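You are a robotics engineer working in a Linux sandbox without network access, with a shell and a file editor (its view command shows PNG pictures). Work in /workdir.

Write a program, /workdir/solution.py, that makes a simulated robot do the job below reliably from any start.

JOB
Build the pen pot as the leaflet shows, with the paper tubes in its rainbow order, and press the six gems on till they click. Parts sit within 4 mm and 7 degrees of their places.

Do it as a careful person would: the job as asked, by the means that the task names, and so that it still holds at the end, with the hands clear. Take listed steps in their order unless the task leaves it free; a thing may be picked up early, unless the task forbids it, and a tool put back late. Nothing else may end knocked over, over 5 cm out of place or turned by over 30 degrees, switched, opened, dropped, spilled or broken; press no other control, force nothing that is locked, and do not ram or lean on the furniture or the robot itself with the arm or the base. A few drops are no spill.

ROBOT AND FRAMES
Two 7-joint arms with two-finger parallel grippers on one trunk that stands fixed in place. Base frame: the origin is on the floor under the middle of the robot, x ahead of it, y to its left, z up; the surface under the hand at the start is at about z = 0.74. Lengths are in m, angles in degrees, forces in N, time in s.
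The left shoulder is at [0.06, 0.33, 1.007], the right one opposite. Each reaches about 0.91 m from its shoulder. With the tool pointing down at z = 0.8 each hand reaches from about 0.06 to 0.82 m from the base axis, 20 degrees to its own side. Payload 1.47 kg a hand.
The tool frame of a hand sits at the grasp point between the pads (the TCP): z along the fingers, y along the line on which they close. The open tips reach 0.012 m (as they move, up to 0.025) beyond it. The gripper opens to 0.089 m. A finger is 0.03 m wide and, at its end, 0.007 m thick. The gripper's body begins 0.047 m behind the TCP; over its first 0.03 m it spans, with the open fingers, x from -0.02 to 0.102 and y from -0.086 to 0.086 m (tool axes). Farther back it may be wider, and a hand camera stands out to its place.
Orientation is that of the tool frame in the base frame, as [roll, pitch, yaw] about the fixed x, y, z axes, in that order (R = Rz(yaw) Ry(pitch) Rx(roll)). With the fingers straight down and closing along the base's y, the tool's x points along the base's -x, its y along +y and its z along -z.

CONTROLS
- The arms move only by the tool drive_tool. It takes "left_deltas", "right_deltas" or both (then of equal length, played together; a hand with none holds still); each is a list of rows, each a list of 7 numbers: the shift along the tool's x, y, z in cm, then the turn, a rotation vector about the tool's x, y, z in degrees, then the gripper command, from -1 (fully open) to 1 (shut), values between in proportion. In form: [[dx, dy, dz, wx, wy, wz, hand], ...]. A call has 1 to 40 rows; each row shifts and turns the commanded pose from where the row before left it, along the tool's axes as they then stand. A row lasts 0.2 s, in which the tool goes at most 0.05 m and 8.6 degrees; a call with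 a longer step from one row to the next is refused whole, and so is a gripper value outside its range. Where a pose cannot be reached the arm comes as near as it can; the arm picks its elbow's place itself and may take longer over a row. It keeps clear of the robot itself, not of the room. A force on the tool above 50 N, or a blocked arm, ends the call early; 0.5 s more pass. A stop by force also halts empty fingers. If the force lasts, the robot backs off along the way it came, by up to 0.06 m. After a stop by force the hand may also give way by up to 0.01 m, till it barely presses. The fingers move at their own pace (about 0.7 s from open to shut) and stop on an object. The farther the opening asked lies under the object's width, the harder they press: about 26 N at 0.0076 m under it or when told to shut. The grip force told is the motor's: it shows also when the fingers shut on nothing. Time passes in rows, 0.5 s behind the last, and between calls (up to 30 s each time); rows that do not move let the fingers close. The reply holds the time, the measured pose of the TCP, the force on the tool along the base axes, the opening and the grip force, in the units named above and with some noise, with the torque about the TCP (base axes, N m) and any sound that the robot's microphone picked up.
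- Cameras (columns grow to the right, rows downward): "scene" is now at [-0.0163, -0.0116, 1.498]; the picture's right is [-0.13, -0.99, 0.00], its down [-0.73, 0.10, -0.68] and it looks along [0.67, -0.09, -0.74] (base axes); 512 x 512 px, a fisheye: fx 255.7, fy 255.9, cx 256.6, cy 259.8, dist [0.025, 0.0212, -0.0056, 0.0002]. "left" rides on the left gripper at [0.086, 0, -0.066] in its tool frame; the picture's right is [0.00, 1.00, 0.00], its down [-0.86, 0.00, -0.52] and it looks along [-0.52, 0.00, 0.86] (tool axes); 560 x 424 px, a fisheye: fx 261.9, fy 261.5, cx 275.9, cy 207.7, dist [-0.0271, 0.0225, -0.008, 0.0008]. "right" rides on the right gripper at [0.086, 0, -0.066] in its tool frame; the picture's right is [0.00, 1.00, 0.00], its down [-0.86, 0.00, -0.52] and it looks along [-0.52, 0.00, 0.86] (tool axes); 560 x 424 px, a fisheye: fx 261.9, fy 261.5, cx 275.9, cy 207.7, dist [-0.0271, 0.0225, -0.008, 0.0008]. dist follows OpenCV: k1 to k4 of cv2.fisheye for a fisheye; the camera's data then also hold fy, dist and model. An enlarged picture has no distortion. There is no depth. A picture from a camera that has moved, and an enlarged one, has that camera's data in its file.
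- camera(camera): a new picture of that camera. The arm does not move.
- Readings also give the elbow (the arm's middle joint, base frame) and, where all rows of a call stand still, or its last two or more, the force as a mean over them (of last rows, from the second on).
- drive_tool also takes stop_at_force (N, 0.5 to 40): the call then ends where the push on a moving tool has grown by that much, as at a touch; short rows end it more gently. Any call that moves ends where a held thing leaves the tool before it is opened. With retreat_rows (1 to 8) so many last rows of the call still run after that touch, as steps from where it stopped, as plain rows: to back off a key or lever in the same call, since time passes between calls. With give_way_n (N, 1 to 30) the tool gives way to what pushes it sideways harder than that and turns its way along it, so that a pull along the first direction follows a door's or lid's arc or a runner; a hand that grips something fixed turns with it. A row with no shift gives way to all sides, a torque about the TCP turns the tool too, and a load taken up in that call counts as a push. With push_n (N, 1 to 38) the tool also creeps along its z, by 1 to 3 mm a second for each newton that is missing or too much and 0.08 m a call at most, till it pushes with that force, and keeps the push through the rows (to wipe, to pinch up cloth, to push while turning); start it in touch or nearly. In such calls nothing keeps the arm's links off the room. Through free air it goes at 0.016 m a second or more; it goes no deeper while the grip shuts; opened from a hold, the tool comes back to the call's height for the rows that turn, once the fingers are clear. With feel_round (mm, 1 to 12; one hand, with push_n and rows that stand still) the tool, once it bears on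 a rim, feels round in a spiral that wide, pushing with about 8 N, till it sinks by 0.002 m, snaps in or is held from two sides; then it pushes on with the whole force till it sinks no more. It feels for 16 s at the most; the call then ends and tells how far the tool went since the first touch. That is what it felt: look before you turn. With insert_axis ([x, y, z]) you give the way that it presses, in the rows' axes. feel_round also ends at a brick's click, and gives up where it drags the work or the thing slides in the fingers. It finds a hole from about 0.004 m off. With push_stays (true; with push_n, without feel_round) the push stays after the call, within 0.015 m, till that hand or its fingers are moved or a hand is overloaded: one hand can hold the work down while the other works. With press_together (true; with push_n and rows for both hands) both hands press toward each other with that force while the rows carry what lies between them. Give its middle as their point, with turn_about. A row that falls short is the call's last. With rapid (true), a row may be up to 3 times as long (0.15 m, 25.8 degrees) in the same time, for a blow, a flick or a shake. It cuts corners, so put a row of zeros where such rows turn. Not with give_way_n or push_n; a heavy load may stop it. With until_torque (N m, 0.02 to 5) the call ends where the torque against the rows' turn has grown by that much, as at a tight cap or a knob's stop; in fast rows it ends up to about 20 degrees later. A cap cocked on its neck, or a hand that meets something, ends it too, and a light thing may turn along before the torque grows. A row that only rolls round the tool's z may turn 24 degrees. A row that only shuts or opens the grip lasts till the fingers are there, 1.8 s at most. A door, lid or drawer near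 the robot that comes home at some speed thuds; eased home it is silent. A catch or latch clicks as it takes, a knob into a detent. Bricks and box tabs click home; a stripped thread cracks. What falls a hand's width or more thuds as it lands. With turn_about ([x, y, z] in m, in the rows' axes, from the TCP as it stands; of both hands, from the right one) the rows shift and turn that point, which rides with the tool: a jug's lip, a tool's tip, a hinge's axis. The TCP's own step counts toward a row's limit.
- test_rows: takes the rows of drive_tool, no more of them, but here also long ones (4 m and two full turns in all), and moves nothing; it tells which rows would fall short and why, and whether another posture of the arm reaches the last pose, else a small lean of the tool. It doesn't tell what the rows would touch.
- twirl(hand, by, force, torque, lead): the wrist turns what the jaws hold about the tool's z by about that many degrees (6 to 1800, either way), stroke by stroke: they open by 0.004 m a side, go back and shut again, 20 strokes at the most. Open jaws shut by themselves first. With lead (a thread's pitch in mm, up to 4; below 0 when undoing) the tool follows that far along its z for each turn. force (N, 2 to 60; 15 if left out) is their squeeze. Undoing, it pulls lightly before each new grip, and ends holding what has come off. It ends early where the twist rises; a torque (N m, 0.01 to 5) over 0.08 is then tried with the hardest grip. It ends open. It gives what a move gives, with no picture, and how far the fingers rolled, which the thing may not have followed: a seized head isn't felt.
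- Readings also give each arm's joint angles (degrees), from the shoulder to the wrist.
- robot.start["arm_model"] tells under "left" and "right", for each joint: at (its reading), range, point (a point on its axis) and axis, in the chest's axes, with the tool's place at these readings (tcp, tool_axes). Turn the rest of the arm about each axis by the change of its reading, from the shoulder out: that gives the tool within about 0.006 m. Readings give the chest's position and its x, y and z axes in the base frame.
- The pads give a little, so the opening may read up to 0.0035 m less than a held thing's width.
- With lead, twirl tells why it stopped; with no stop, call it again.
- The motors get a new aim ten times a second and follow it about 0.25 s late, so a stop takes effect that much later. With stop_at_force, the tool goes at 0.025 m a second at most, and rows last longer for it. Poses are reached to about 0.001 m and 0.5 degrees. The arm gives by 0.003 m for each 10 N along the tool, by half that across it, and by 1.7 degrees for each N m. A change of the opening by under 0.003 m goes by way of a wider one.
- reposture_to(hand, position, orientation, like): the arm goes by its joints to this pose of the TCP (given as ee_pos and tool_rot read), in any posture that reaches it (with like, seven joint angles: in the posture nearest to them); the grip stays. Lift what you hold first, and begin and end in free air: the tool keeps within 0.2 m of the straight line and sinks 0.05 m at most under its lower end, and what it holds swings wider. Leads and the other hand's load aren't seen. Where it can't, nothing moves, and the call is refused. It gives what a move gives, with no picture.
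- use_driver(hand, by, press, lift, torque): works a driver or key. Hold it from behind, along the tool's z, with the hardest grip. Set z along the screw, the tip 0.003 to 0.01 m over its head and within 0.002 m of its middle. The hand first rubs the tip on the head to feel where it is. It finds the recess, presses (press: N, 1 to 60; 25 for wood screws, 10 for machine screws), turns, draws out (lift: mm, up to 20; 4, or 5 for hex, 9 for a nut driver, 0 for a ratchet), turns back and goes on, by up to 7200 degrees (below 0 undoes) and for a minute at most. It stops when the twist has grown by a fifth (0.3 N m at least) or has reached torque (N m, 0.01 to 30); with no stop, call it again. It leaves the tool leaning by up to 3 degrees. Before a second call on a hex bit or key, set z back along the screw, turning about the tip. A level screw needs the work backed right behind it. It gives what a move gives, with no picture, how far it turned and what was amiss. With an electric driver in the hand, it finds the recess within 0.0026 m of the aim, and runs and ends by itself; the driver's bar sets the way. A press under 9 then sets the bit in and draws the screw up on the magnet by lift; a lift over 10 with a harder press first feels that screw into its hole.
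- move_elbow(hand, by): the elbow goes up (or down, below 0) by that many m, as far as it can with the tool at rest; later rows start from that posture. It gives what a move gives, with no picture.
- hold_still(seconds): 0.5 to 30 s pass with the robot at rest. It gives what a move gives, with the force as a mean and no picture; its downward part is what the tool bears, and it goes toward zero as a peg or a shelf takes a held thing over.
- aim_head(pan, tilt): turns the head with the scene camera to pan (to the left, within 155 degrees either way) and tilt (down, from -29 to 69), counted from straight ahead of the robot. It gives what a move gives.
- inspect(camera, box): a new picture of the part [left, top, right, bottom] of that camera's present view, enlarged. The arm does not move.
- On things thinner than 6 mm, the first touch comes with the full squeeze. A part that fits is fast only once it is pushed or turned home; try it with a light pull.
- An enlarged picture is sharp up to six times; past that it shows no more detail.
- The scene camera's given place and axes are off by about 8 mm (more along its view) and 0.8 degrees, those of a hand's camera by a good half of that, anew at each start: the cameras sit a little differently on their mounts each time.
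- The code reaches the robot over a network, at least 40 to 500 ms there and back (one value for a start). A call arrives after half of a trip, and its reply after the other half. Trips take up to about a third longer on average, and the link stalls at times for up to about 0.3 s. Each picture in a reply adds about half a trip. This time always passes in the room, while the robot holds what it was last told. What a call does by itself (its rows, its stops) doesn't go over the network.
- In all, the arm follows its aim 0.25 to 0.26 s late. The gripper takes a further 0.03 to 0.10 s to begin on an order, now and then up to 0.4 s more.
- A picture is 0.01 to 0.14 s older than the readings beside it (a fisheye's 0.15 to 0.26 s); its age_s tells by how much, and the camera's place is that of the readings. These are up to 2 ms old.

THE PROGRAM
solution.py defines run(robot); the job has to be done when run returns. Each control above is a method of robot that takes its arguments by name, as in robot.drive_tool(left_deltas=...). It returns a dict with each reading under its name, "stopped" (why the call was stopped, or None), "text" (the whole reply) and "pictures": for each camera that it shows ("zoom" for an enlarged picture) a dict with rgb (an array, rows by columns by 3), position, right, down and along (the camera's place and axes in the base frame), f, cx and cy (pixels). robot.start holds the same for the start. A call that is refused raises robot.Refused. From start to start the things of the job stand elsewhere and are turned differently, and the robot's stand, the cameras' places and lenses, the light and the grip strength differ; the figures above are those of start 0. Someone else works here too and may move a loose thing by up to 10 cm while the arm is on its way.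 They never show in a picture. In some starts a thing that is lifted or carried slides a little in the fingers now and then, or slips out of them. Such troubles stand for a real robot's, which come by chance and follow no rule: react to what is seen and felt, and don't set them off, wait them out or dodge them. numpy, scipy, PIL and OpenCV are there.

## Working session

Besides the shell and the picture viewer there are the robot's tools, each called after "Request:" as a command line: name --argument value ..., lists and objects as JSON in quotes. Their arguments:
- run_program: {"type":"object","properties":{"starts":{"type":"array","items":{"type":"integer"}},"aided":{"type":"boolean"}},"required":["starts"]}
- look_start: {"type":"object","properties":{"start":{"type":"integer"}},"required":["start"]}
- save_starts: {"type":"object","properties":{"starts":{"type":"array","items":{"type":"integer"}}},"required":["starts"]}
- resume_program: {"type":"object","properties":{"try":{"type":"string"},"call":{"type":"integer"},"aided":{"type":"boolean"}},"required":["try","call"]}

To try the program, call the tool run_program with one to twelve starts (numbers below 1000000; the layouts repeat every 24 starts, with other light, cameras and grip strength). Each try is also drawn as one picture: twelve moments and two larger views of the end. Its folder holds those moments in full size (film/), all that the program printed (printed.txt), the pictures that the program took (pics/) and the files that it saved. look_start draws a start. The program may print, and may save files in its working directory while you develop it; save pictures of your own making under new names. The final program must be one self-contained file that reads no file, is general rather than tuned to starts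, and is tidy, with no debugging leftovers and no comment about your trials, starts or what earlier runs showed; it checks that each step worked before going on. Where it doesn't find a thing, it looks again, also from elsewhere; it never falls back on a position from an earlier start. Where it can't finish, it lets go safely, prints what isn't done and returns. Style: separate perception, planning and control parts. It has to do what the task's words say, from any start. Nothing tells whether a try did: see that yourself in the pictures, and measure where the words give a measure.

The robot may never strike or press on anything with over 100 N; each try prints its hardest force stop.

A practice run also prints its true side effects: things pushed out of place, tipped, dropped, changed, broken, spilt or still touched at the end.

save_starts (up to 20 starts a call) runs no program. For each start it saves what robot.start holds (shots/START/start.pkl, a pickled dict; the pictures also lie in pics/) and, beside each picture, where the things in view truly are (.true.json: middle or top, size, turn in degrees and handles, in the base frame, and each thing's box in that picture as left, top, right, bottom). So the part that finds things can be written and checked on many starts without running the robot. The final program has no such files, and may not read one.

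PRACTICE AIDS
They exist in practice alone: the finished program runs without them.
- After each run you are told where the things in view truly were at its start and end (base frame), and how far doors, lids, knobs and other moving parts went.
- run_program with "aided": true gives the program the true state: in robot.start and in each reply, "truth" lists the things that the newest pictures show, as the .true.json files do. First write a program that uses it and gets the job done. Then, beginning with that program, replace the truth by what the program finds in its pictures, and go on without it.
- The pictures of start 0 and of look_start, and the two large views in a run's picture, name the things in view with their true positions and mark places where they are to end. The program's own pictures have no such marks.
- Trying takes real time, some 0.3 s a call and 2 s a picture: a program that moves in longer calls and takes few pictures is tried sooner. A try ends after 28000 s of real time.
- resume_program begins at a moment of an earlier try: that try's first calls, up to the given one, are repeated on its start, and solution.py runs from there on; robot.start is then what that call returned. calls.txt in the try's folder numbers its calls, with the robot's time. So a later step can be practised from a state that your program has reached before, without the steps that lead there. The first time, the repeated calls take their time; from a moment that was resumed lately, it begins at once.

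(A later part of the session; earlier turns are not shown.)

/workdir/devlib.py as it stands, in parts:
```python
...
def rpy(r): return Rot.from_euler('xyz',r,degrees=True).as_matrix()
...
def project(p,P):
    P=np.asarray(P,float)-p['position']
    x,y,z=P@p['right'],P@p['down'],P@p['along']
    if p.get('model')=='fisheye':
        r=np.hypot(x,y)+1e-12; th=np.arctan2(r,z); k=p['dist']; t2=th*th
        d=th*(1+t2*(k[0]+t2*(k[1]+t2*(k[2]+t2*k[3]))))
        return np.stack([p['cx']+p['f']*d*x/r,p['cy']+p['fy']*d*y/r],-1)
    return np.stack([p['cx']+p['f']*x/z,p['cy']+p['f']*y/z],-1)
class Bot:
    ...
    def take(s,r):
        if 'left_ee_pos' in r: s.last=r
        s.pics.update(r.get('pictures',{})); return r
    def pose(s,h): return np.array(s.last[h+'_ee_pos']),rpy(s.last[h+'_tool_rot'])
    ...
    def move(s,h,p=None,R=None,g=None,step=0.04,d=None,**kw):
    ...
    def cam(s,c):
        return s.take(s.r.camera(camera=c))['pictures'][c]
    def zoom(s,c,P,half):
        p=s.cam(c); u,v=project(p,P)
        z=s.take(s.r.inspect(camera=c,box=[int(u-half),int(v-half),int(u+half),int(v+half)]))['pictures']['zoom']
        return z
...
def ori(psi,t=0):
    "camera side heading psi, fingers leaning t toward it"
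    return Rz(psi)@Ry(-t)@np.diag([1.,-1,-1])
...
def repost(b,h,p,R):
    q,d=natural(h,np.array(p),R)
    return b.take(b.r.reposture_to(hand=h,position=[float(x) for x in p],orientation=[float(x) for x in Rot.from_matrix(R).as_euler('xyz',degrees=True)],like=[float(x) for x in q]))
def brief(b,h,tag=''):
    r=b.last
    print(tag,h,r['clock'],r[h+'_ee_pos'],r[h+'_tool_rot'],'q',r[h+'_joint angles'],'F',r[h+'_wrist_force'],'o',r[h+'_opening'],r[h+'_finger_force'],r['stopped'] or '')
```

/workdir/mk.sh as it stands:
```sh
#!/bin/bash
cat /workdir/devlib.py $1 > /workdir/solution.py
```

View /workdir/v/b.png

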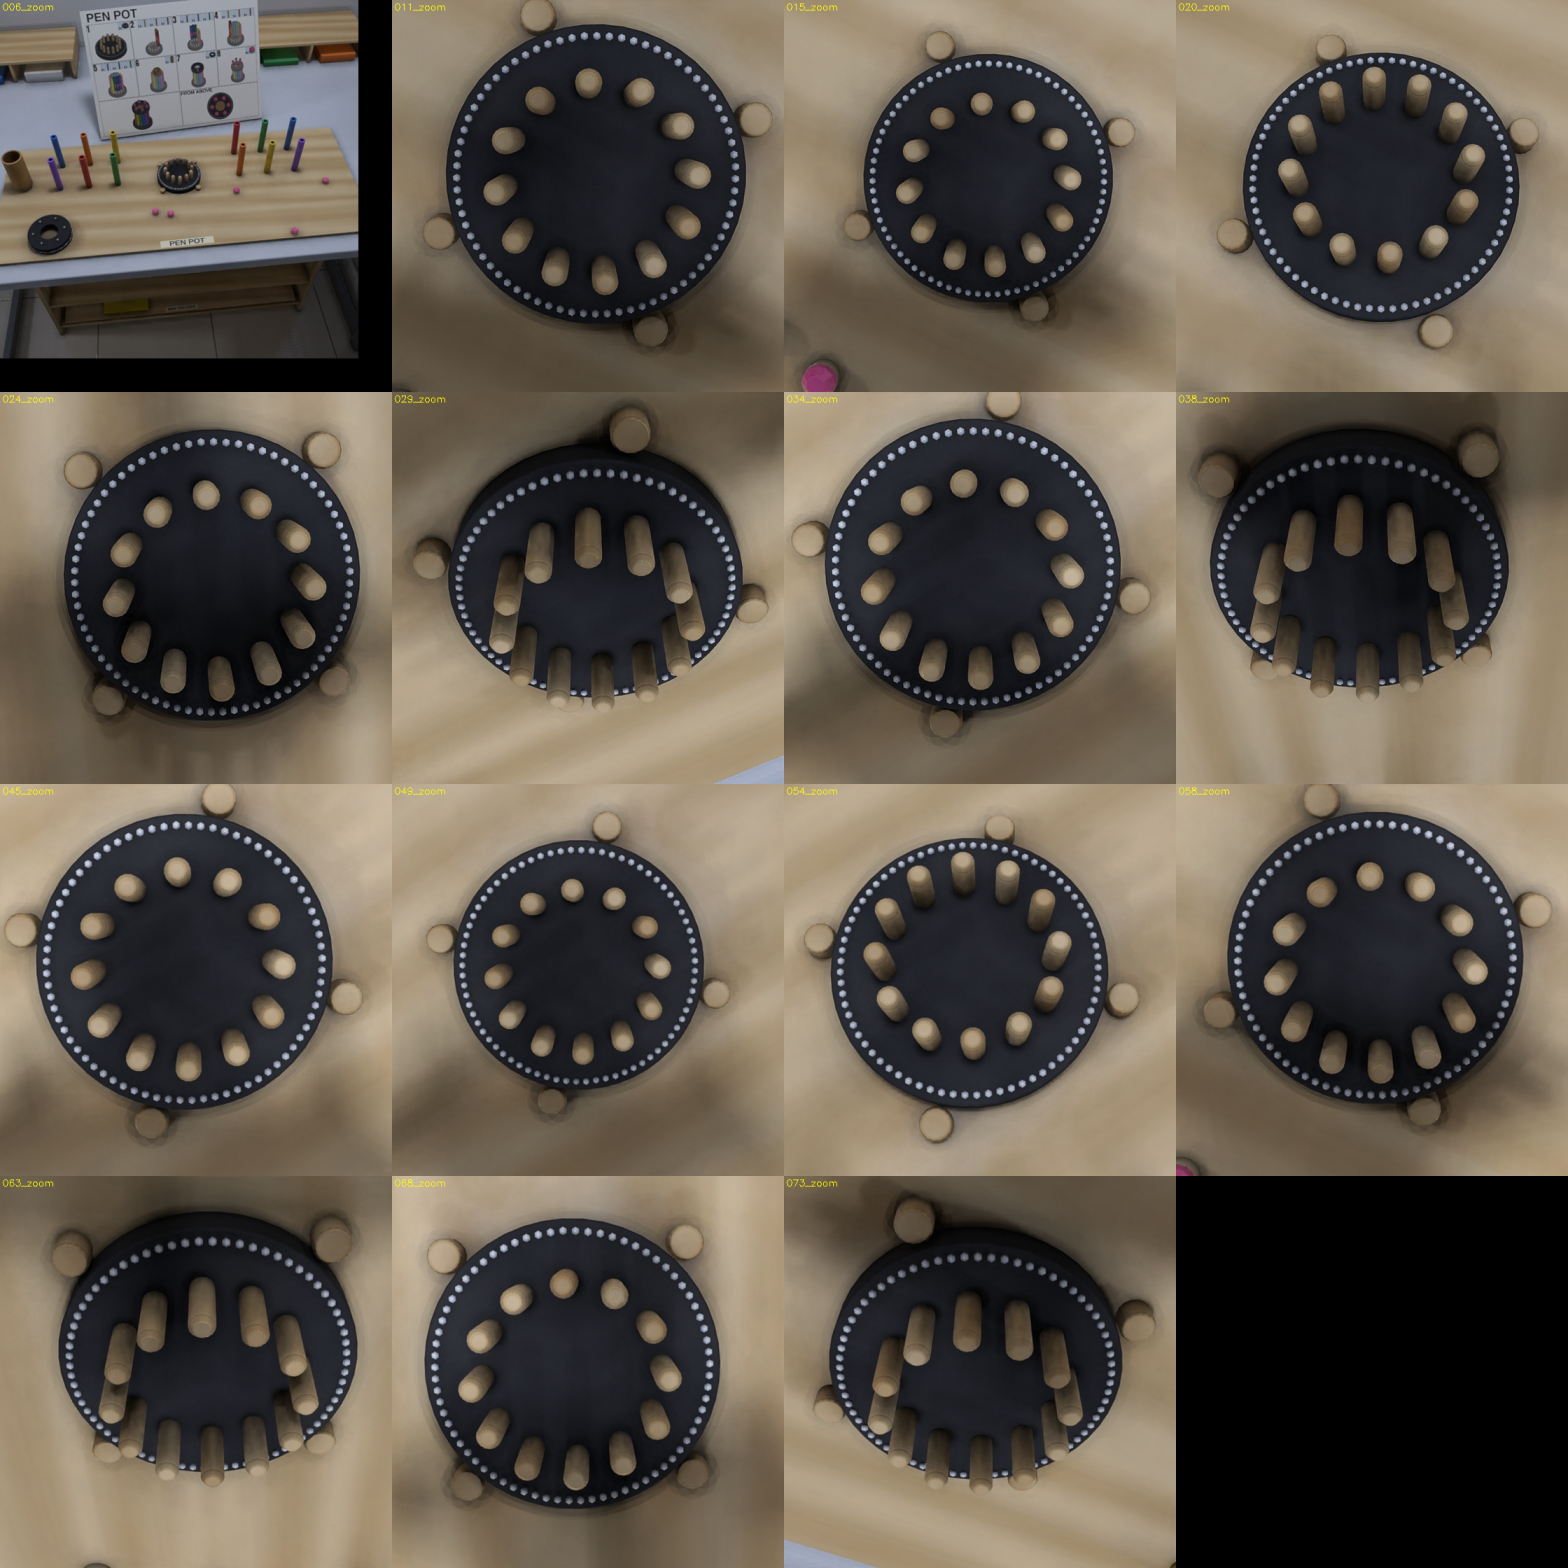

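```bash
cd /workdir; cat > cal1.py <<'E'
from devlib import *
from scipy.optimize import least_squares
np.set_printoptions(precision=4,suppress=True,linewidth=150)
data=pickle.load(open('runs/004_start1/calib.pkl','rb'))
def beads(z):
    g=z['rgb'].astype(np.float32); 
    gray=g.mean(2)
    dog=cv2.GaussianBlur(gray,(0,0),2.5)-cv2.GaussianBlur(gray,(0,0),7)
    mx=(dog==cv2.dilate(dog,np.ones((7,7))))&(dog>8)
    out=[]
    for v,u in zip(*np.nonzero(mx)):
        if min(u,v)<8 or max(u,v)>550: continue
        c=g[v-1:v+2,u-1:u+2].mean((0,1))
        if c[0]>c[2]*1.1: continue
        d=dog[v-1:v+2,u-1:u+2]
        du=.5*(d[1,0]-d[1,2])/(d[1,0]-2*d[1,1]+d[1,2]);dv=.5*(d[0,1]-d[2,1])/(d[0,1]-2*d[1,1]+d[2,1])
        out.append((u+du,v+dv))
    return np.array(out)
obs=[]
for h,p,r,pic,z in data:
    b=beads(z); obs.append((h,z,b))
    C=np.stack([z['right'],z['down'],z['along']],1); R=rpy(r)
    print(h,len(b),R.T@(z['position']-p),(R.T@C)[:,2],z['f'],z['cx'],z['cy'])
def onplane(z,b,x,zz,fs=0):
    C=np.stack([z['right'],z['down'],z['along']],1)
    pos=z['position']+C@x[:3]; C=C@Rot.from_rotvec(x[3:6]).as_matrix()
    d=np.c_[(b-[z['cx'],z['cy']])/(z['f']*(1+fs)),np.ones(len(b))]@C.T
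    return pos[:2]+d[:,:2]*((zz-pos[2])/d[:,2])[:,None]
def res(x,N=None):
    out=[]
    for h,z,b in obs:
        k=0 if h=='left' else 1
        q=onplane(z,b,x[6*k:6*k+6],x[14],x[17+k] if len(x)>17 else 0)-x[12:14]
        if N is None: out.append(np.hypot(*q.T)-x[15])
        else:
            a=np.arctan2(q[:,1],q[:,0]); a=np.round((a-x[16])*N/2/np.pi)*2*np.pi/N+x[16]
            out.append((q-x[15]*np.c_[np.cos(a),np.sin(a)]).ravel())
    return np.concatenate(out)*1000
x=np.r_[np.zeros(12),.64,-.055,.762,.044,0]
s=least_squares(res,x,loss='soft_l1',f_scale=.3,x_scale=1e-3);x=s.x;print(x*1000,np.median(abs(s.fun)))
for h,z,b in obs:
    k=0 if h=='left' else 1
    q=onplane(z,b,x[6*k:6*k+6],x[14])-x[12:14];a=np.arctan2(q[:,1],q[:,0])
    sc=[np.exp(1j*N*a).mean() for N in range(40,90)];N=np.argmax(np.abs(sc))
    print(N+40,abs(sc[N]),np.degrees(np.angle(sc[N]))/(N+40))
N+=40
for extra in (0,2):
    s=least_squares(res,np.r_[x[:17],np.zeros(extra)],loss='cauchy',f_scale=.2,x_scale=1e-3,args=(N,));x=s.x;print(x*1000,np.median(abs(s.fun)))
    i=0
    for h,z,b in obs:
        r=s.fun[i:i+2*len(b)].reshape(-1,2);i+=2*len(b);print(h,np.median(r,0))
    np.save(f'cal_{extra}.npy',x)
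E
python3 cal1.py
```

```text
right 72 [ 0.0866  0.0001 -0.0667] [-0.5175  0.0026  0.8557] 917.6 279.4 282.6
right 72 [ 0.0866  0.0002 -0.0668] [-0.5175  0.0023  0.8557] 916.9 287.2 278.6
right 72 [ 0.0869  0.0003 -0.0668] [-0.518   0.0015  0.8554] 916.9 283.5 278.6
right 72 [ 0.0864  0.0001 -0.0668] [-0.5183  0.0004  0.8551] 917.6 283.5 282.6
right 61 [ 0.0864 -0.0005 -0.0668] [-0.5191 -0.0002  0.8547] 917.6 279.4 282.6
right 72 [ 0.0864 -0.     -0.0667] [-0.5151  0.0019  0.8572] 916.9 287.2 278.6
right 62 [ 0.0865 -0.0001 -0.0666] [-0.5148  0.0005  0.8573] 916.9 283.5 278.6
left 72 [ 0.0857 -0.0005 -0.0662] [-0.5155  0.0024  0.857 ] 917.6 275.4 282.6
left 72 [ 0.0859 -0.0003 -0.0663] [-0.5161  0.002   0.8566] 917.6 283.5 282.6
left 72 [ 0.0861 -0.0007 -0.0666] [-0.5163  0.0019  0.8564] 917.6 283.5 270.6
left 72 [ 0.0865 -0.0004 -0.0662] [-0.5175  0.0021  0.8557] 918.4 279.4 278.6
left 60 [ 0.0869 -0.0009 -0.0661] [-0.5192  0.0019  0.8546] 918.4 279.4 278.6
left 72 [ 0.086   0.0005 -0.0665] [-0.5155 -0.0004  0.857 ] 916.1 287.4 282.6
left 62 [ 0.0866  0.0007 -0.066 ] [-0.5163 -0.0017  0.8565] 916.9 283.5 278.6
[  1.5681   1.9752   5.2078   1.376   -2.347   21.6571   0.1728   0.6374   5.7789  -6.2309  -0.4803 -23.751  644.9295 -54.9558 761.321   45.9028
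   0.    ] 0.15549847261976668
72 0.9934020573701998 1.5830219983372817
72 0.9957425927539217 1.564761221506513
72 0.9582343172847427 1.6561663903961061
72 0.965515609555587 1.5847365347862066
72 0.7598841435967323 1.6842584316323304
72 0.9470637255333539 1.5530772816340772
72 0.9335449206394395 1.6374857584146458
72 0.9350432455988502 -1.3720651691750811
72 0.9959742863507098 -1.3717564946016094
72 0.9225270139461159 -1.3723338115621897
72 0.9689689466497574 -1.389592103370703
72 0.8978057104808892 -1.3950349287943933
72 0.9233051721627177 -1.3622527737697032
72 0.7299429262716383 -1.597890146466424
[  1.2568   1.2976   7.2119  -2.2053  -0.9612 -13.8903  -2.2071  -1.7845   7.7989 -13.6581   2.4471 254.7574 644.6511 -54.5278 761.5894  45.4394
 -75.5067] 0.15598469360193853
right [ 0.0316 -0.1602]
right [-0.0002 -0.0245]
right [0.05   0.2185]
right [-1.0818 -1.0629]
right [-0.4056 -0.9301]
right [ 1.7515 -1.1675]
right [ 0.5923 -1.803 ]
left [0.187  0.1593]
left [-0.0241 -0.0409]
left [0.0763 0.1585]
left [ 0.0173 -0.1342]
left [-0.0635 -0.0273]
left [-0.0502  0.0446]
left [-0.3265  0.2129]
[  1.2428   1.2566   9.066   -2.3632  -1.1136 -12.5941  -1.8578  -1.657    3.7789 -12.9764   0.9879 255.9143 644.511  -54.5307 761.5399  44.1887
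 -76.842   20.1019  46.9047] 0.15388906295643773
right [ 0.0461 -0.1579]
right [-0.0118 -0.0207]
right [0.0089 0.2195]
right [-1.0427 -0.9806]
right [-0.4697 -0.878 ]
right [ 1.7506 -1.2193]
right [ 0.5475 -1.8969]
left [0.192  0.1943]
left [-0.039  -0.0378]
left [0.099  0.1301]
left [ 0.0221 -0.12  ]
left [-0.0583 -0.0394]
left [-0.0644  0.0518]
left [-0.307   0.1763]
```

```bash
cd /workdir; python3 - <<'E'
src=open('cal1.py').read().split("x=np.r_[np.zeros(12)")[0].replace("    print(h,len(b)","    0 and print(h,len(b)")
exec(src)
def go():
    x=np.r_[np.zeros(12),.645,-.055,.7615,.0455,0]
    s=least_squares(lambda x:np.r_[res(x),x[[5,11]]*1e4],x,loss='soft_l1',f_scale=.3,x_scale=1e-3);x=s.x
    for extra in (0,2):
        s=least_squares(res,np.r_[x[:17],np.zeros(extra)],loss='cauchy',f_scale=.2,x_scale=1e-3,args=(72,));x=s.x;print(x*1000,np.median(abs(s.fun)))
        i=0
        for h,z,b in obs:
            r=s.fun[i:i+2*len(b)].reshape(-1,2);i+=2*len(b)
            if not extra: print(h,np.median(r,0),r.std(0))
        np.save(f'cal_{extra}.npy',x)
go()
print('from TCP readings')
C0=np.array([[0,1,0],[-.8563,0,-.5165],[-.5165,0,.8563]]).T
for i,(h,p,r,pic,z) in enumerate(data):
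    R=rpy(r);z=dict(z);z['position']=p+R@[.0863,0,-.0664];C=R@C0;z['right'],z['down'],z['along']=C.T
    obs[i]=(h,z,obs[i][2])
go()
E
```

```text
[  2.6956   1.8486   5.2312   1.8711  -6.127   -4.6208   0.2898   1.0169   5.7725  -3.9675  -1.4885   1.4637 645.0475 -54.9338 760.942   45.9822
   2.1202] 0.1133316216546821
right [-0.0138 -0.0241] [0.0423 0.0459]
right [-0.0535 -0.0111] [0.0372 0.0461]
right [ 0.3085 -0.0531] [0.0652 0.0827]
right [-0.1   -0.339] [0.0486 0.0804]
right [ 0.2932 -0.7297] [0.1012 0.1275]
right [ 0.1044 -0.4004] [0.0504 0.053 ]
right [ 0.0384 -0.1813] [0.0959 0.2022]
left [-0.0962  0.0874] [0.0813 0.071 ]
left [-0.05   -0.0164] [0.0641 0.0659]
left [0.112  0.0572] [0.091  0.0578]
left [0.0211 0.0626] [0.0459 0.0892]
left [-0.0884  0.2118] [0.0918 0.0817]
left [-0.701   0.1774] [0.0466 0.0553]
left [-0.7138  0.8763] [0.1739 0.1791]
[  2.6761   1.8528   7.4502   1.9457  -5.854   -4.8128   0.0835   1.1126   3.4966  -3.6884  -0.4805   1.2279 645.1717 -54.9676 761.0533  46.9968
   2.4233 -31.8885 -12.2931] 0.10942988502890635
from TCP readings
[  1.4531   0.819    4.8425  -3.8704  -1.6472  -5.4254  -1.1209   1.0796   4.8232  -4.497    5.7504   1.2867 644.9745 -54.6422 761.4465  45.9872
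   2.4199] 0.09651145623741902
right [-0.1429  0.1882] [0.0495 0.0534]
right [-0.042   0.0798] [0.0445 0.0524]
right [ 0.0109 -0.1162] [0.0555 0.0534]
right [ 0.0276 -0.0997] [0.0462 0.0804]
right [-0.1689  0.1608] [0.1429 0.1421]
right [-0.0542 -0.2636] [0.0647 0.0725]
right [0.052  0.0111] [0.1048 0.1075]
left [0.1723 0.0582] [0.0435 0.0495]
left [0.0204 0.0439] [0.0513 0.0574]
left [ 0.006 -0.154] [0.0422 0.0505]
left [-0.2421  0.0119] [0.0523 0.0887]
left [0.1803 0.003 ] [0.0538 0.0678]
left [ 0.0258 -0.1094] [0.0591 0.0596]
left [0.1034 0.259 ] [0.0722 0.095 ]
[  1.3754   0.8265   4.7816  -3.9016  -1.2086  -4.9582  -1.136    1.105    4.9718  -4.4925   5.8566   1.7704 645.08   -54.6441 761.5172  46.9014
   1.9564 -19.6401 -20.5686] 0.09213074021345233
```

```bash
cd /workdir; cat >> devlib.py <<'E'
C0=np.array([[0,1,0],[-.8563,0,-.5165],[-.5165,0,.8563]]).T
CAL1={'left':np.array([1.4531,0.819,4.8425,-3.8704,-1.6472,-5.4254])/1e3,'right':np.array([-1.1209,1.0796,4.8232,-4.497,5.7504,1.2867])/1e3}
def fix(z,p,r,x):
    R=rpy(r);z=dict(z);C=R@C0;z['position']=p+R@[.0863,0,-.0664]+C@x[:3];C=C@Rot.from_rotvec(x[3:]).as_matrix();z['right'],z['down'],z['along']=C.T
    z['tcp']=np.array(p);z['R']=R
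    return z
def circle(c,r,n=48):
    a=np.linspace(0,2*np.pi,n);return np.array(c)+r*np.c_[np.cos(a),np.sin(a),0*a]
def draw(im,z,P,col=(0,255,0),s=1):
    cv2.polylines(im,[np.round(((project(z,P)+.5)*s-.5)*16).astype(np.int32)],False,col,1,cv2.LINE_AA,4)
def exact(b,h,p,R,g=None,tol=0.0003,show=False):
    b.move(h,p,R,g)
    for i in range(4):
        b.take(b.r.hold_still(seconds=0.5))
        q,Q=b.pose(h); e=np.array(p)-q; a=Rot.from_matrix(R@Q.T).as_rotvec(degrees=True)
        if show: print('   err',(e*1000).round(1),a.round(2))
        if np.linalg.norm(e)<tol and np.linalg.norm(a)<0.2: break
        b.move(h,p,R)
def shot(b,h,P,half,tag=None):
    z=b.zoom(h,P,half); z=fix(z,b.last[h+'_ee_pos'],b.last[h+'_tool_rot'],CAL1[h]); b.log.append((tag,z,dict((k,v) for k,v in b.last.items() if k not in('pictures','text')))); return z
def hand(o): return float(1-2*o/0.089)
E
python3 - <<'E'
from devlib import *
data=pickle.load(open('runs/004_start1/calib.pkl','rb'))
out=[]
for i in (4,11,0,2):
    h,p,r,pic,z=data[i]; z=fix(z,p,r,CAL1[h]); im=cv2.resize(z['rgb'][:,:,::-1],None,fx=1.6,fy=1.6,interpolation=cv2.INTER_CUBIC)
    im=np.clip(im*1.5,0,255).astype(np.uint8)
    c=np.array([.645,-.0547])
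    for k in range(12):
        q=c+.029*np.array([np.cos(k*np.pi/6),np.sin(k*np.pi/6)])
        draw(im,z,circle([*q,.760],.00375),(0,255,0),1.6);draw(im,z,circle([*q,.782],.00375),(0,0,255),1.6);draw(im,z,circle([*q,.784],.002),(255,0,0),1.6)
    draw(im,z,circle([*c,.760],.05,200),(0,255,0),1.6);draw(im,z,circle([*c,.748],.05,200),(0,255,255),1.6)
    out.append(im)
cv2.imwrite('v/b.png',np.vstack([np.hstack(out[:2]),np.hstack(out[2:])]))
E
cat > t3.py <<'E'
def run(robot):
    b=Bot(robot)
    for h,s in(('left',1),('right',-1)):
        r=repost(b,h,[0.33,s*0.42,1.1],ori(0,0))
    h='right'
    exact(b,h,[0.52,-0.15,0.80],ori(0,0),show=True)
    for o in (0.089,0.06,0.043,0.025,0.014,0.0):
        b.move(h,[0.52,-0.15,0.785],ori(0,0),hand(o)); b.take(robot.hold_still(seconds=1)); brief(b,h,'open %g'%o)
        b.cam(h)
        r=b.move(h,[0.52,-0.15,0.755],step=0.002,stop_at_force=3); brief(b,h,'touch')
        b.take(robot.hold_still(seconds=1)); brief(b,h,'  after')
        b.move(h,[0.52,-0.15,0.785],ori(0,0))
    print(r['text'])
    b.move(h,[0.52,-0.15,0.98],g=-1)
    exact(b,'left',[0.5,0.1,1.0],ori(0,0),hand(0.014))
    # right camera looks at the left gripper
    exact(b,h,[0.5,-0.12,1.1],ori(90,110),show=True); brief(b,h); brief(b,'left')
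    for yaw,o in((0,0.014),(-90,0.014),(-90,0.089)):
        exact(b,'left',[0.5,0.1,1.0],ori(yaw,0),hand(o)); b.take(robot.hold_still(seconds=1))
        shot(b,h,[0.5,0.1,1.08],130,'grip'); shot(b,h,[0.5,0.1,1.0],50,'tips')
    pickle.dump(b.log,open('log.pkl','wb'))
E
./mk.sh t3.py
```

```text
(no output)
```

View /workdir/v/b.png

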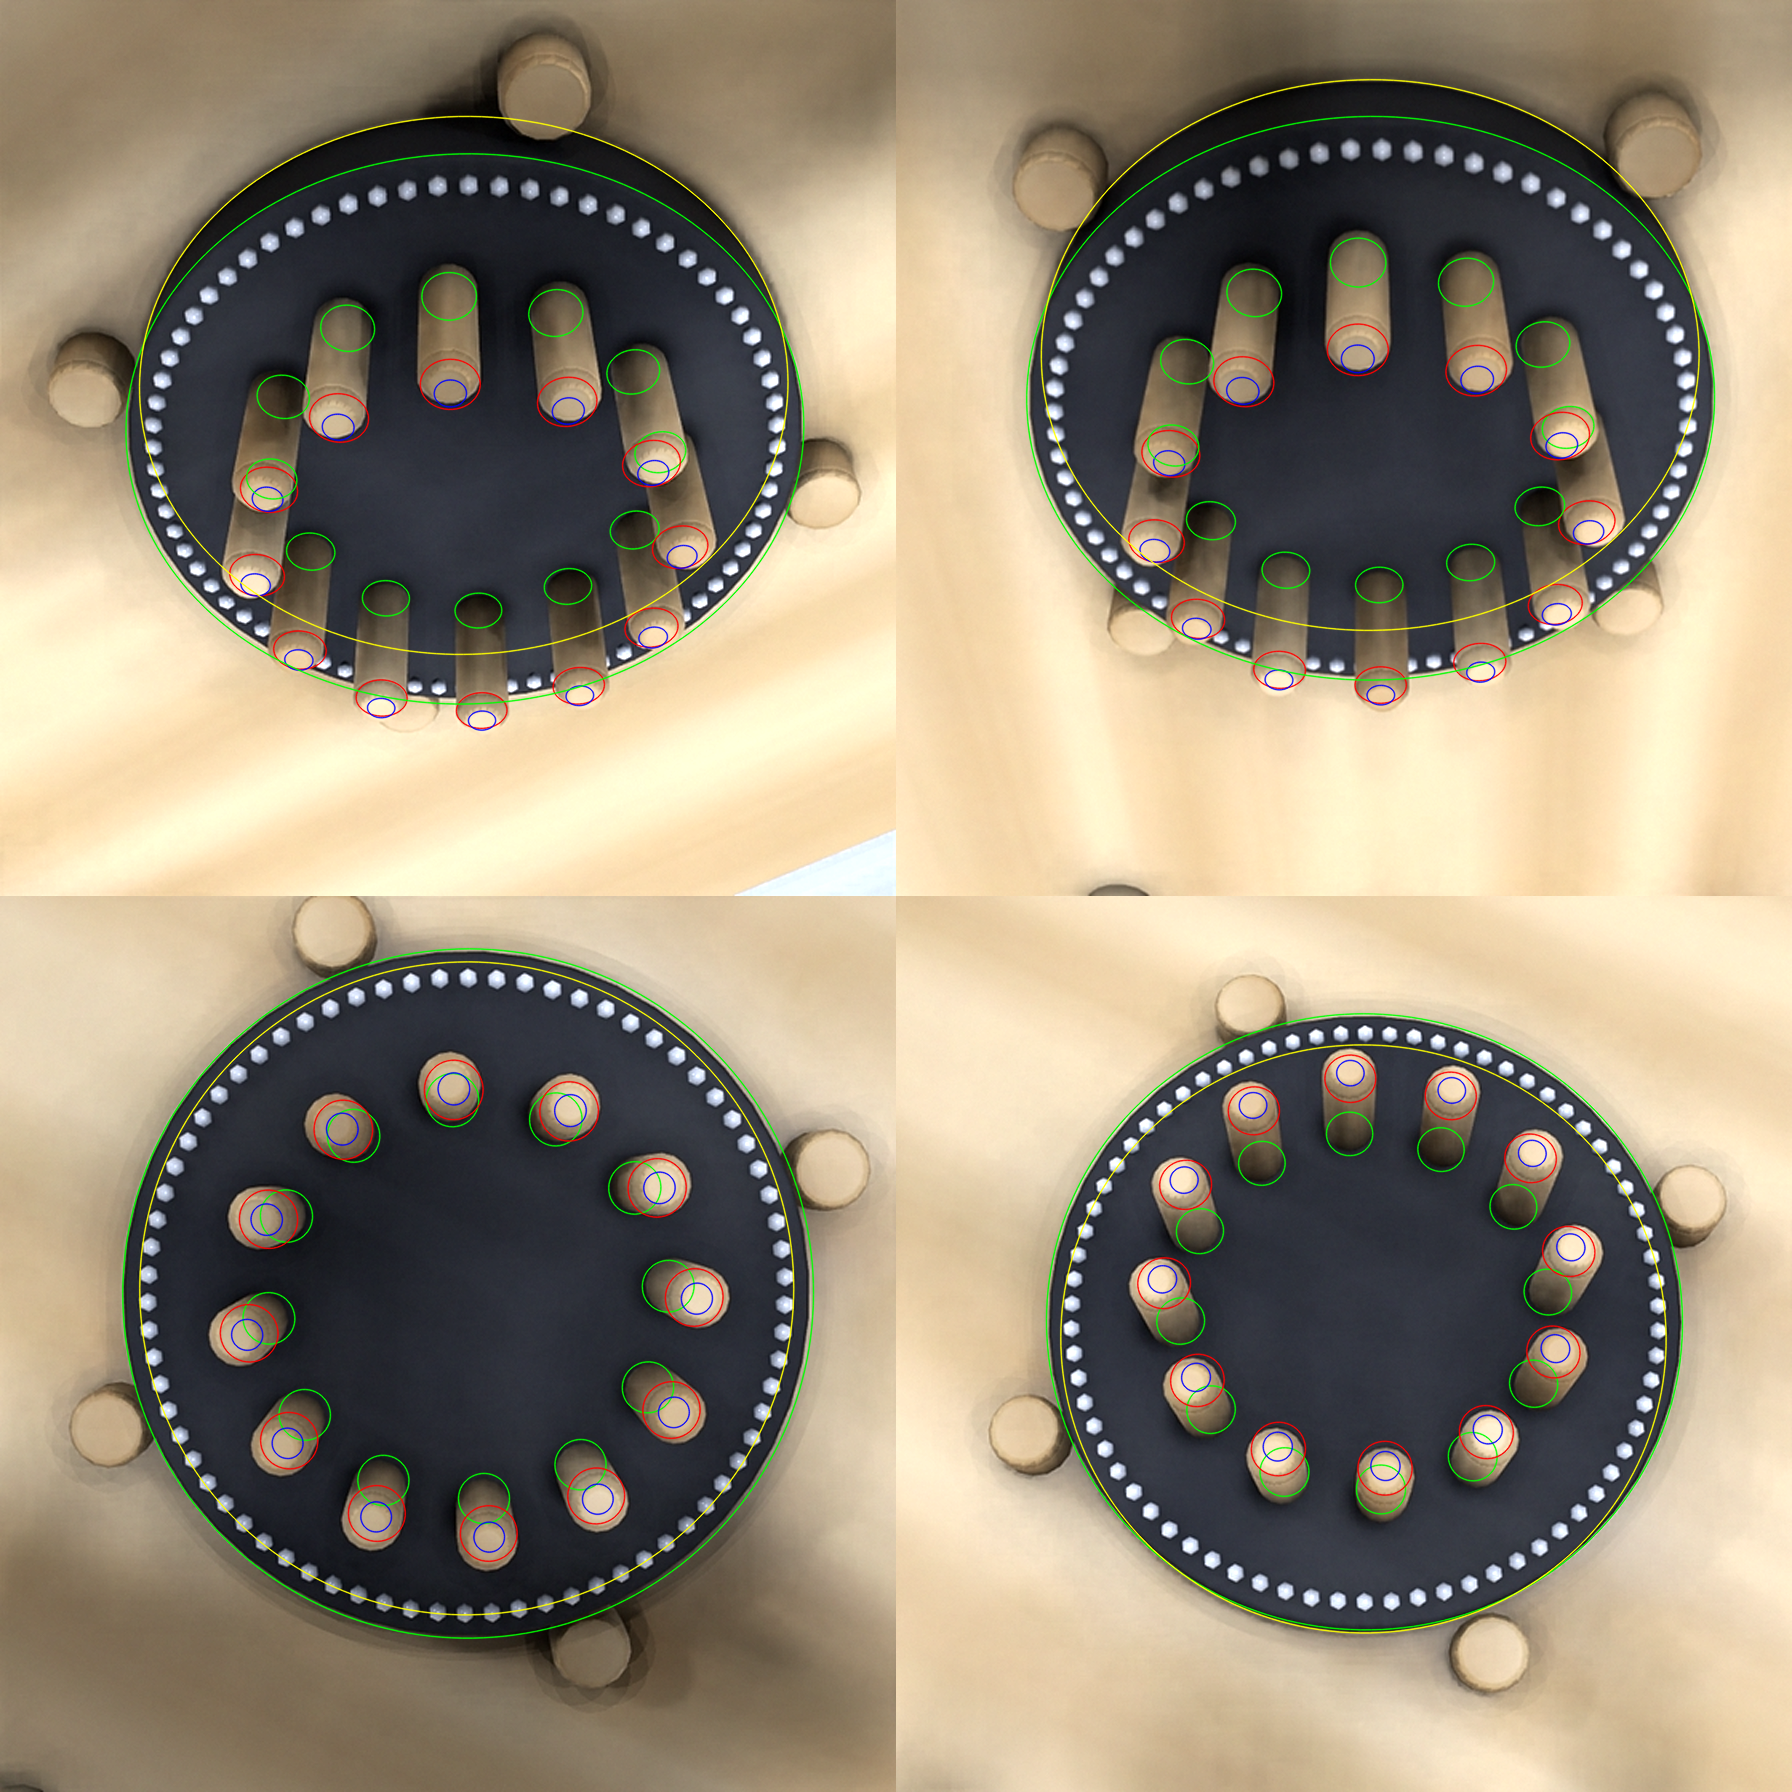

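Request:
run_program --starts '[1]'

```text
start 1: the program ran to its end; ended at 122 s after 108 calls; force stops 0; side effects: none; picture: runs/005_start1/film.png
truly, at the start (base frame, m): paper tube middle [0.64, 0.15, 0.795], turned -90.0 degrees; paper tube middle [0.64, -0.195, 0.795], turned -90.0 degrees; paper tube middle [0.71, 0.085, 0.795], turned -90.0 degrees; paper tube middle [0.71, -0.26, 0.795], turned -90.0 degrees; paper tube middle [0.71, 0.215, 0.795], turned -90.0 degrees; paper tube middle [0.64, -0.325, 0.795], turned -90.0 degrees; paper tube middle [0.71, -0.195, 0.795], turned -90.0 degrees; paper tube middle [0.71, 0.15, 0.795], turned -90.0 degrees; paper tube middle [0.64, -0.26, 0.795], turned -90.0 degrees; paper tube middle [0.64, 0.085, 0.795], turned -90.0 degrees; paper tube middle [0.71, -0.325, 0.795], turned -90.0 degrees; paper tube middle [0.64, 0.215, 0.795], turned -90.0 degrees; card liner middle [0.658, 0.299, 0.795], turned 9.0 degrees; stud collar middle [0.51, 0.224, 0.76], turned -80.0 degrees; press-on gem middle [0.547, 0.005, 0.754], turned -35.0 degrees; press-on gem middle [0.538, -0.027, 0.754], turned -94.0 degrees
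truly, at the end (base frame, m): paper tube middle [0.64, 0.15, 0.795], turned -90.0 degrees; paper tube middle [0.64, -0.195, 0.795], turned -90.0 degrees; paper tube middle [0.71, 0.085, 0.795], turned -90.0 degrees; paper tube middle [0.71, -0.26, 0.795], turned -90.0 degrees; paper tube middle [0.71, 0.215, 0.795], turned -90.0 degrees; paper tube middle [0.64, -0.325, 0.795], turned -90.0 degrees; paper tube middle [0.71, -0.195, 0.795], turned -90.0 degrees; paper tube middle [0.71, 0.15, 0.795], turned -90.0 degrees; paper tube middle [0.64, -0.26, 0.795], turned -90.0 degrees; paper tube middle [0.64, 0.085, 0.795], turned -90.0 degrees; paper tube middle [0.71, -0.325, 0.795], turned -90.0 degrees; paper tube middle [0.64, 0.215, 0.795], turned -90.0 degrees; card liner middle [0.658, 0.299, 0.795], turned 9.0 degrees; stud collar middle [0.51, 0.224, 0.76], turned -80.0 degrees; press-on gem middle [0.547, 0.005, 0.754], turned -35.0 degrees; press-on gem middle [0.538, -0.027, 0.754], turned -94.0 degrees
] o 0.0142 0.2 stopped in row 8 (right hand): the force on the tool changed by as much as was asked; the commanded pose now lies on the row's line, as far along as the tool got
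  after right 55.8 [0.5207, -0.1497, 0.7732] [-180.0, 0.0, -0.1] q [1.1, 24.0, 20.3, 122.6, -14.1, 35.6, 31.5] F [0.3, 0.4, 0.0] o 0.0142 0.1 
open 0 right 59.4 [0.5199, -0.1498, 0.785] [-180.0, 0.0, -0.2] q [0.7, 22.3, 20.9, 122.7, -13.0, 37.0, 30.8] F [-0.2, -0.1, -0.6] o 0.0001 20.1 
STOP stopped in row 9 (right hand): the force on the tool changed by as much as was asked; the commanded pose now lies on the row's line, as far along as the tool got
touch right 61.9 [0.5203, -0.1497, 0.7723] [-180.0, 0.0, -0.1] q [1.3, 24.0, 20.2, 122.7, -14.1, 35.4, 31.5] F [0.3, -0.2, 1.2] o 0.0001 19.0 stopped in row 9 (right hand): the force on the tool changed by as much as was asked; the commanded pose now lies on the row's line, as far along as the tool got
  after right 63.5 [0.5203, -0.1497, 0.7723] [-180.0, 0.0, -0.2] q [1.3, 24.0, 20.2, 122.7, -14.1, 35.4, 31.5] F [-0.1, -0.4, -0.5] o 0.0001 19.2 
clock: 61.9
left_ee_pos: [0.3301, 0.4198, 1.1]
left_tool_rot: [-180.0, 0.1, -0.1]
left_wrist_force: [-0.7, -1.0, 0.6]
left_wrist_torque: [0.01, -0.01, 0.02]
left_opening: 0.089
left_finger_force: 0.0
left_joint angles: [-17.5, -36.9, -0.6, 127.5, -0.4, 89.6, -18.1]
left_elbow: [-0.0673, 0.2889, 1.2731]
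right_ee_pos: [0.5203, -0.1497, 0.7723]
right_tool_rot: [-180.0, 0.0, -0.1]
right_wrist_force: [0.3, -0.2, 1.2]
right_wrist_torque: [-0.04, 0.01, -0.01]
right_opening: 0.0001
right_finger_force: 19.0
right_joint angles: [1.3, 24.0, 20.2, 122.7, -14.1, 35.4, 31.5]
right_elbow: [0.224, -0.3053, 1.2577]
right joints allow a turn about the tool's z of: [190.0, -240.0]
chest position: [0.0, -0.0001, 1.0069]
chest axes: [[1.0, 0.0, 0.0], [0.0, 1.0, 0.0], [0.0, 0.0, 1.0]]
head pan, tilt: [11.4, 43.5]
stopped in row 9 (right hand): the force on the tool changed by as much as was asked; the commanded pose now lies on the row's line, as far along as the tool got
   err [-0.3  0.4  1. ] [-0.3  -0.21  0.06]
   err [ 0.2 -0.6 -0.5] [ 0.2  -0.1   0.08]
   err [-0.4  0.7 -0.4] [ 0.2  -0.1   0.08]
   err [ 0.8 -0.5  0. ] [-0.2   0.24 -0.26]
 right 87.7 [0.4999, -0.1204, 1.0997] [-0.5, -69.9, -89.6] q [7.1, 12.3, -13.9, 128.5, 100.5, 111.6, -137.3] F [-0.4, 0.5, 0.9] o 0.0887 0.0 
 left 87.7 [0.5001, 0.0994, 0.9995] [-179.9, -0.3, 0.0] q [-4.0, 4.6, 32.9, 107.0, -2.9, 69.0, 29.9] F [-0.5, 0.9, -0.5] o 0.014 0.1
```

```bash
cd /workdir; grep 'err\|after\|^touch' runs/005_start1/printed.txt | cut -c1-150 | head -17; python3 - <<'E'
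from devlib import *
log=pickle.load(open('runs/005_start1/log.pkl','rb'))
out=[]
for k,(tag,z,r) in enumerate(log):
    # rectify onto the vertical plane through the left TCP
    c=np.array(r['left_ee_pos']); s=0.00045 if tag=='grip' else 0.00015
    u=(np.arange(560)-280)*s; v=(280-np.arange(560))*s+(0.085 if tag=='grip' else 0)
    U,V=np.meshgrid(u,v); P=c+np.stack([U,0*U,V],-1)
    m=project(z,P).astype(np.float32); im=cv2.remap(z['rgb'][:,:,::-1],m[...,0],m[...,1],cv2.INTER_LINEAR)
    im=(255*(im/255)**0.5).astype(np.uint8)
    g=0.02 if tag=='grip' else 0.005
    for a in np.arange(-20,21)*g:
        x=int(round(280+a/s)); y=int(round(280-(a-(0.085 if tag=='grip' else 0))/s))
        col=(0,0,255) if abs(a)<1e-9 else (0,200,0)
        if 0<=x<560: im[::4,x]=col
        if 0<=y<560: im[y,::4]=col
    out.append(im)
cv2.imwrite('v/b.png',np.vstack([np.hstack(out[0::2]),np.hstack(out[1::2])]))
print(log[0][1]['position'])
E
```

```text
   err [ 0.8 -2.1  0.6] [ 0.1  0.2 -0.2]
   err [ 0.2 -0.1 -0.5] [-0.3 -0.4 -0.2]
   err [-0.3  0.3 -0.3] [0.1 0.2 0.3]
   err [0.  0.2 0.7] [ 0.1  0.2 -0.2]
touch right 23.8 [0.5202, -0.1502, 0.7605] [-179.8, -0.1, -0.2] q [0.9, 25.6, 20.3, 123.0, -15.3, 33.6, 32.3] F [-0.2, -0.3, -0.2] o 0.0887 0.1 stoppe
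  after right 25.4 [0.5201, -0.1501, 0.7605] [-179.7, -0.1, -0.2] q [0.9, 25.6, 20.3, 123.0, -15.3, 33.6, 32.3] F [-1.0, -0.1, -0.7] o 0.0887 0.1 
touch right 31.9 [0.5198, -0.1506, 0.7692] [180.0, 0.0, -0.1] q [0.8, 24.4, 20.5, 122.9, -14.7, 35.0, 31.9] F [0.2, -0.6, 0.4] o 0.06 0.1 stopped in r
  after right 33.5 [0.52, -0.1506, 0.7692] [179.9, 0.0, -0.2] q [0.8, 24.4, 20.5, 122.9, -14.7, 35.0, 31.9] F [0.0, 0.0, 0.5] o 0.06 0.2 
touch right 39.1 [0.521, -0.1506, 0.7718] [180.0, 0.0, -0.1] q [0.9, 24.2, 20.5, 122.6, -14.4, 35.5, 31.6] F [0.3, 0.6, 1.4] o 0.0428 0.0 stopped in r
  after right 40.7 [0.5209, -0.1505, 0.7718] [179.9, 0.0, -0.1] q [0.9, 24.2, 20.5, 122.6, -14.4, 35.5, 31.7] F [0.5, -0.5, 1.0] o 0.0428 0.0 
touch right 46.4 [0.5209, -0.1494, 0.7732] [180.0, 0.0, -0.2] q [1.1, 24.0, 20.4, 122.5, -14.2, 35.6, 31.6] F [0.6, 0.5, 0.1] o 0.0249 0.1 stopped in 
  after right 48.0 [0.5208, -0.1494, 0.7732] [179.9, 0.0, -0.2] q [1.1, 24.0, 20.4, 122.6, -14.2, 35.6, 31.6] F [-0.2, -0.3, 0.4] o 0.0249 0.0 
touch right 54.2 [0.5209, -0.1497, 0.7732] [-180.0, 0.0, -0.1] q [1.1, 24.0, 20.3, 122.5, -14.1, 35.6, 31.5] F [-0.7, -0.3, 1.2] o 0.0142 0.2 stopped 
  after right 55.8 [0.5207, -0.1497, 0.7732] [-180.0, 0.0, -0.1] q [1.1, 24.0, 20.3, 122.6, -14.1, 35.6, 31.5] F [0.3, 0.4, 0.0] o 0.0142 0.1 
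touch right 61.9 [0.5203, -0.1497, 0.7723] [-180.0, 0.0, -0.1] q [1.3, 24.0, 20.2, 122.7, -14.1, 35.4, 31.5] F [0.3, -0.2, 1.2] o 0.0001 19.0 stopped 
  after right 63.5 [0.5203, -0.1497, 0.7723] [-180.0, 0.0, -0.2] q [1.3, 24.0, 20.2, 122.7, -14.1, 35.4, 31.5] F [-0.1, -0.4, -0.5] o 0.0001 19.2 
   err [-0.3  0.4  1. ] [-0.3  -0.21  0.06]
[ 0.49910821 -0.20798504  1.15604725]
```

View /workdir/v/b.png

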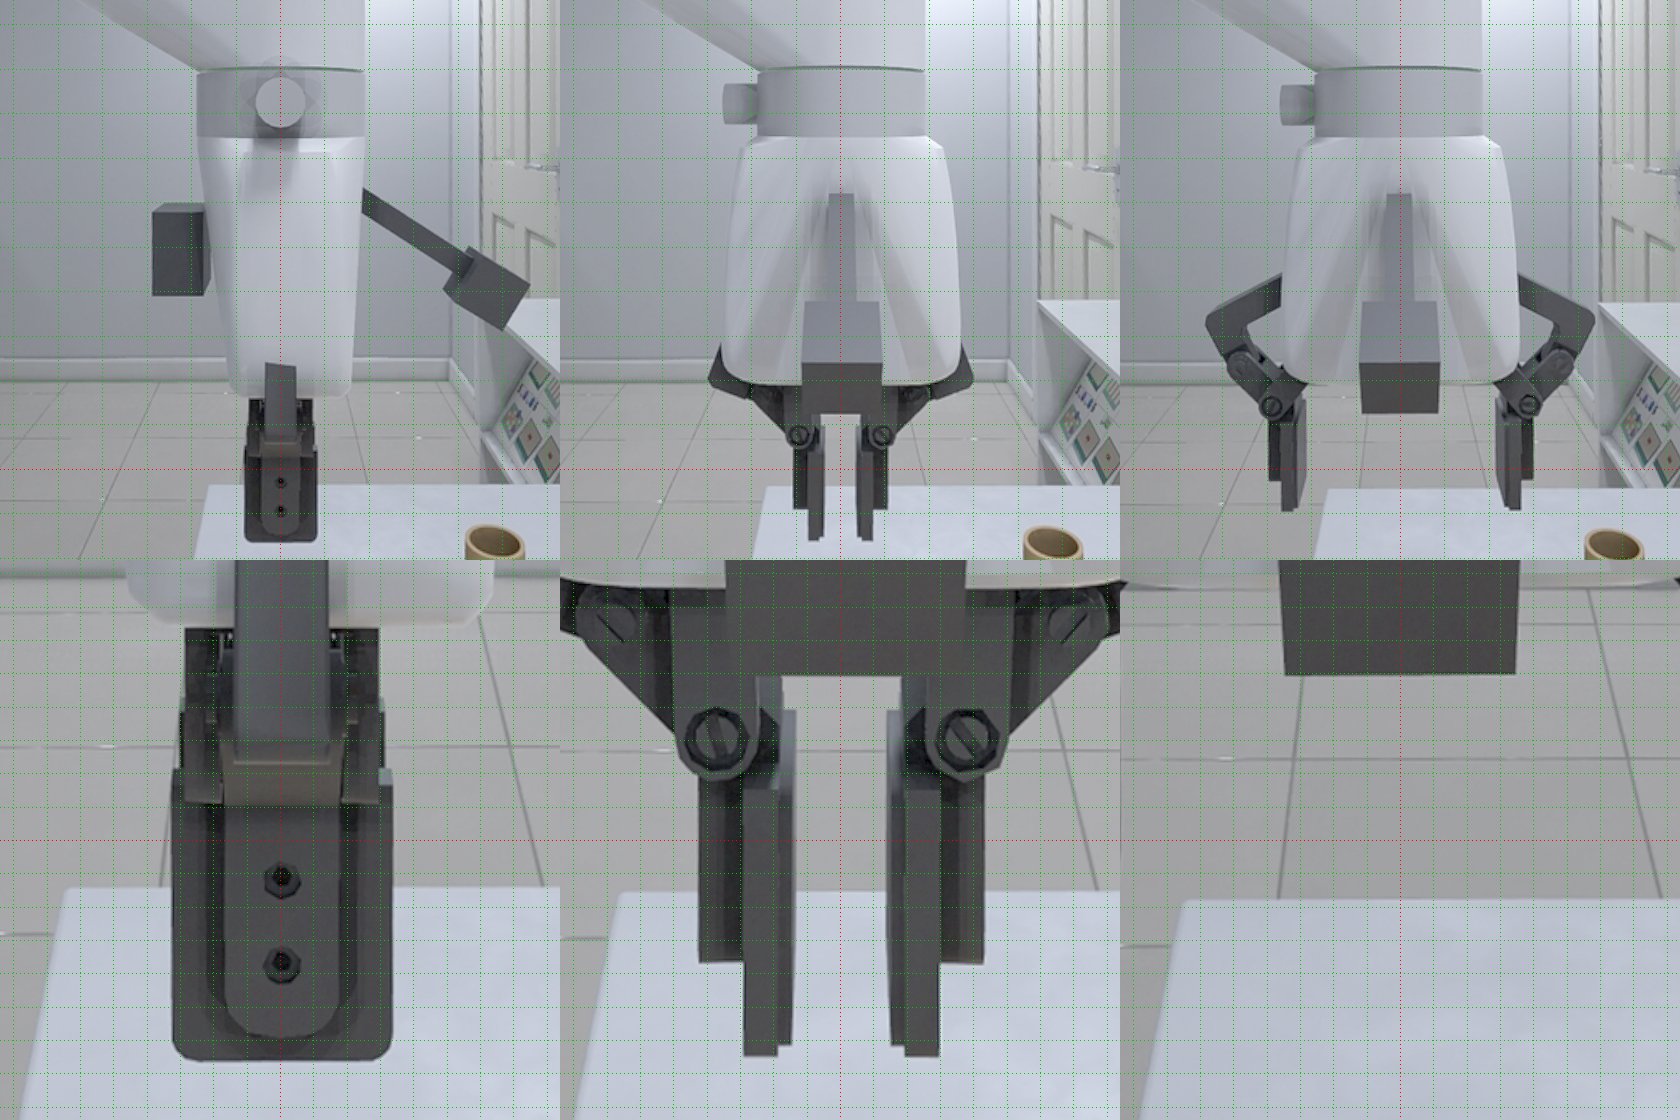

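```bash
cd /workdir; cat >> devlib.py <<'E'
def still(b,s=0.5): return b.take(b.r.hold_still(seconds=s))
def sound(r):
    return [l for l in r['text'].split('\n') if ':' not in l[:30] or 'sound' in l or 'heard' in l]
def reach(o): return float(np.interp(o,[0,.014,.025,.043,.06,.075,.089],[.0243,.0252,.0252,.0238,.0212,.0175,.0125]))
E
cat > t4.py <<'E'
def run(robot):
    b=Bot(robot)
    for h,s in(('left',1),('right',-1)):
        r=repost(b,h,[0.33,s*0.42,1.1],ori(0,0))
    h='right'; B=np.array([0.645,-0.0547])
    for k,(xy,t) in enumerate((((0.71,-0.195),0),((0.64,-0.195),0),((0.64,-0.26),25))):
        R=ori(0,t); xy=np.array(xy)
        off=R@np.array([-0.008 if t else 0,0,0.0252])   # tip point on tube axis
        top=lambda xy,z: np.r_[xy,z-0.011]-off
        b.move(h,top(xy,0.90),R,hand(0.04)); b.move(h,top(xy,0.87),R); still(b)
        shot(b,h,[*xy,0.82],70,'pre')
        b.move(h,top(xy,0.843),R,step=0.01); brief(b,h,'at')
        b.move(h,g=1); brief(b,h,'shut'); still(b); brief(b,h,'shut')
        shot(b,h,[*xy,0.80],90,'held')
        r=b.move(h,d=[0,0,0.03],step=0.005); brief(b,h,'lift')
        b.move(h,top(xy,0.96),R); still(b)
        shot(b,h,[*xy,0.92],90,'lifted')
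        a=np.radians(-90+30*k); peg=B+0.0296*np.array([np.cos(a),np.sin(a)])
        b.move(h,top(peg,0.96),R); b.move(h,top(peg,0.885),R); b.move(h,top(peg,0.882),R); still(b); brief(b,h,'over'); print(top(peg,0.882))
        shot(b,h,[*peg,0.82],90,'over')
        for z in (0.877,0.873,0.870):
            r=b.move(h,top(peg,z),R,step=0.002,stop_at_force=4); brief(b,h,'in'); print(sound(r))
        r=b.move(h,g=hand(0.022)); print(sound(r)); still(b); brief(b,h,'open')
        shot(b,h,[*peg,0.82],90,'let go')
        b.move(h,top(peg,0.89),R); b.move(h,np.r_[peg,0.875+0.0243],ori(0,0),g=1); still(b)
        r=b.move(h,np.r_[peg,0.850+0.0243],ori(0,0),step=0.002,stop_at_force=8); brief(b,h,'push'); print(sound(r))
        b.move(h,np.r_[peg,0.92],ori(0,0))
    pickle.dump(b.log,open('log.pkl','wb'))
E
./mk.sh t4.py
```

```text
(no output)
```

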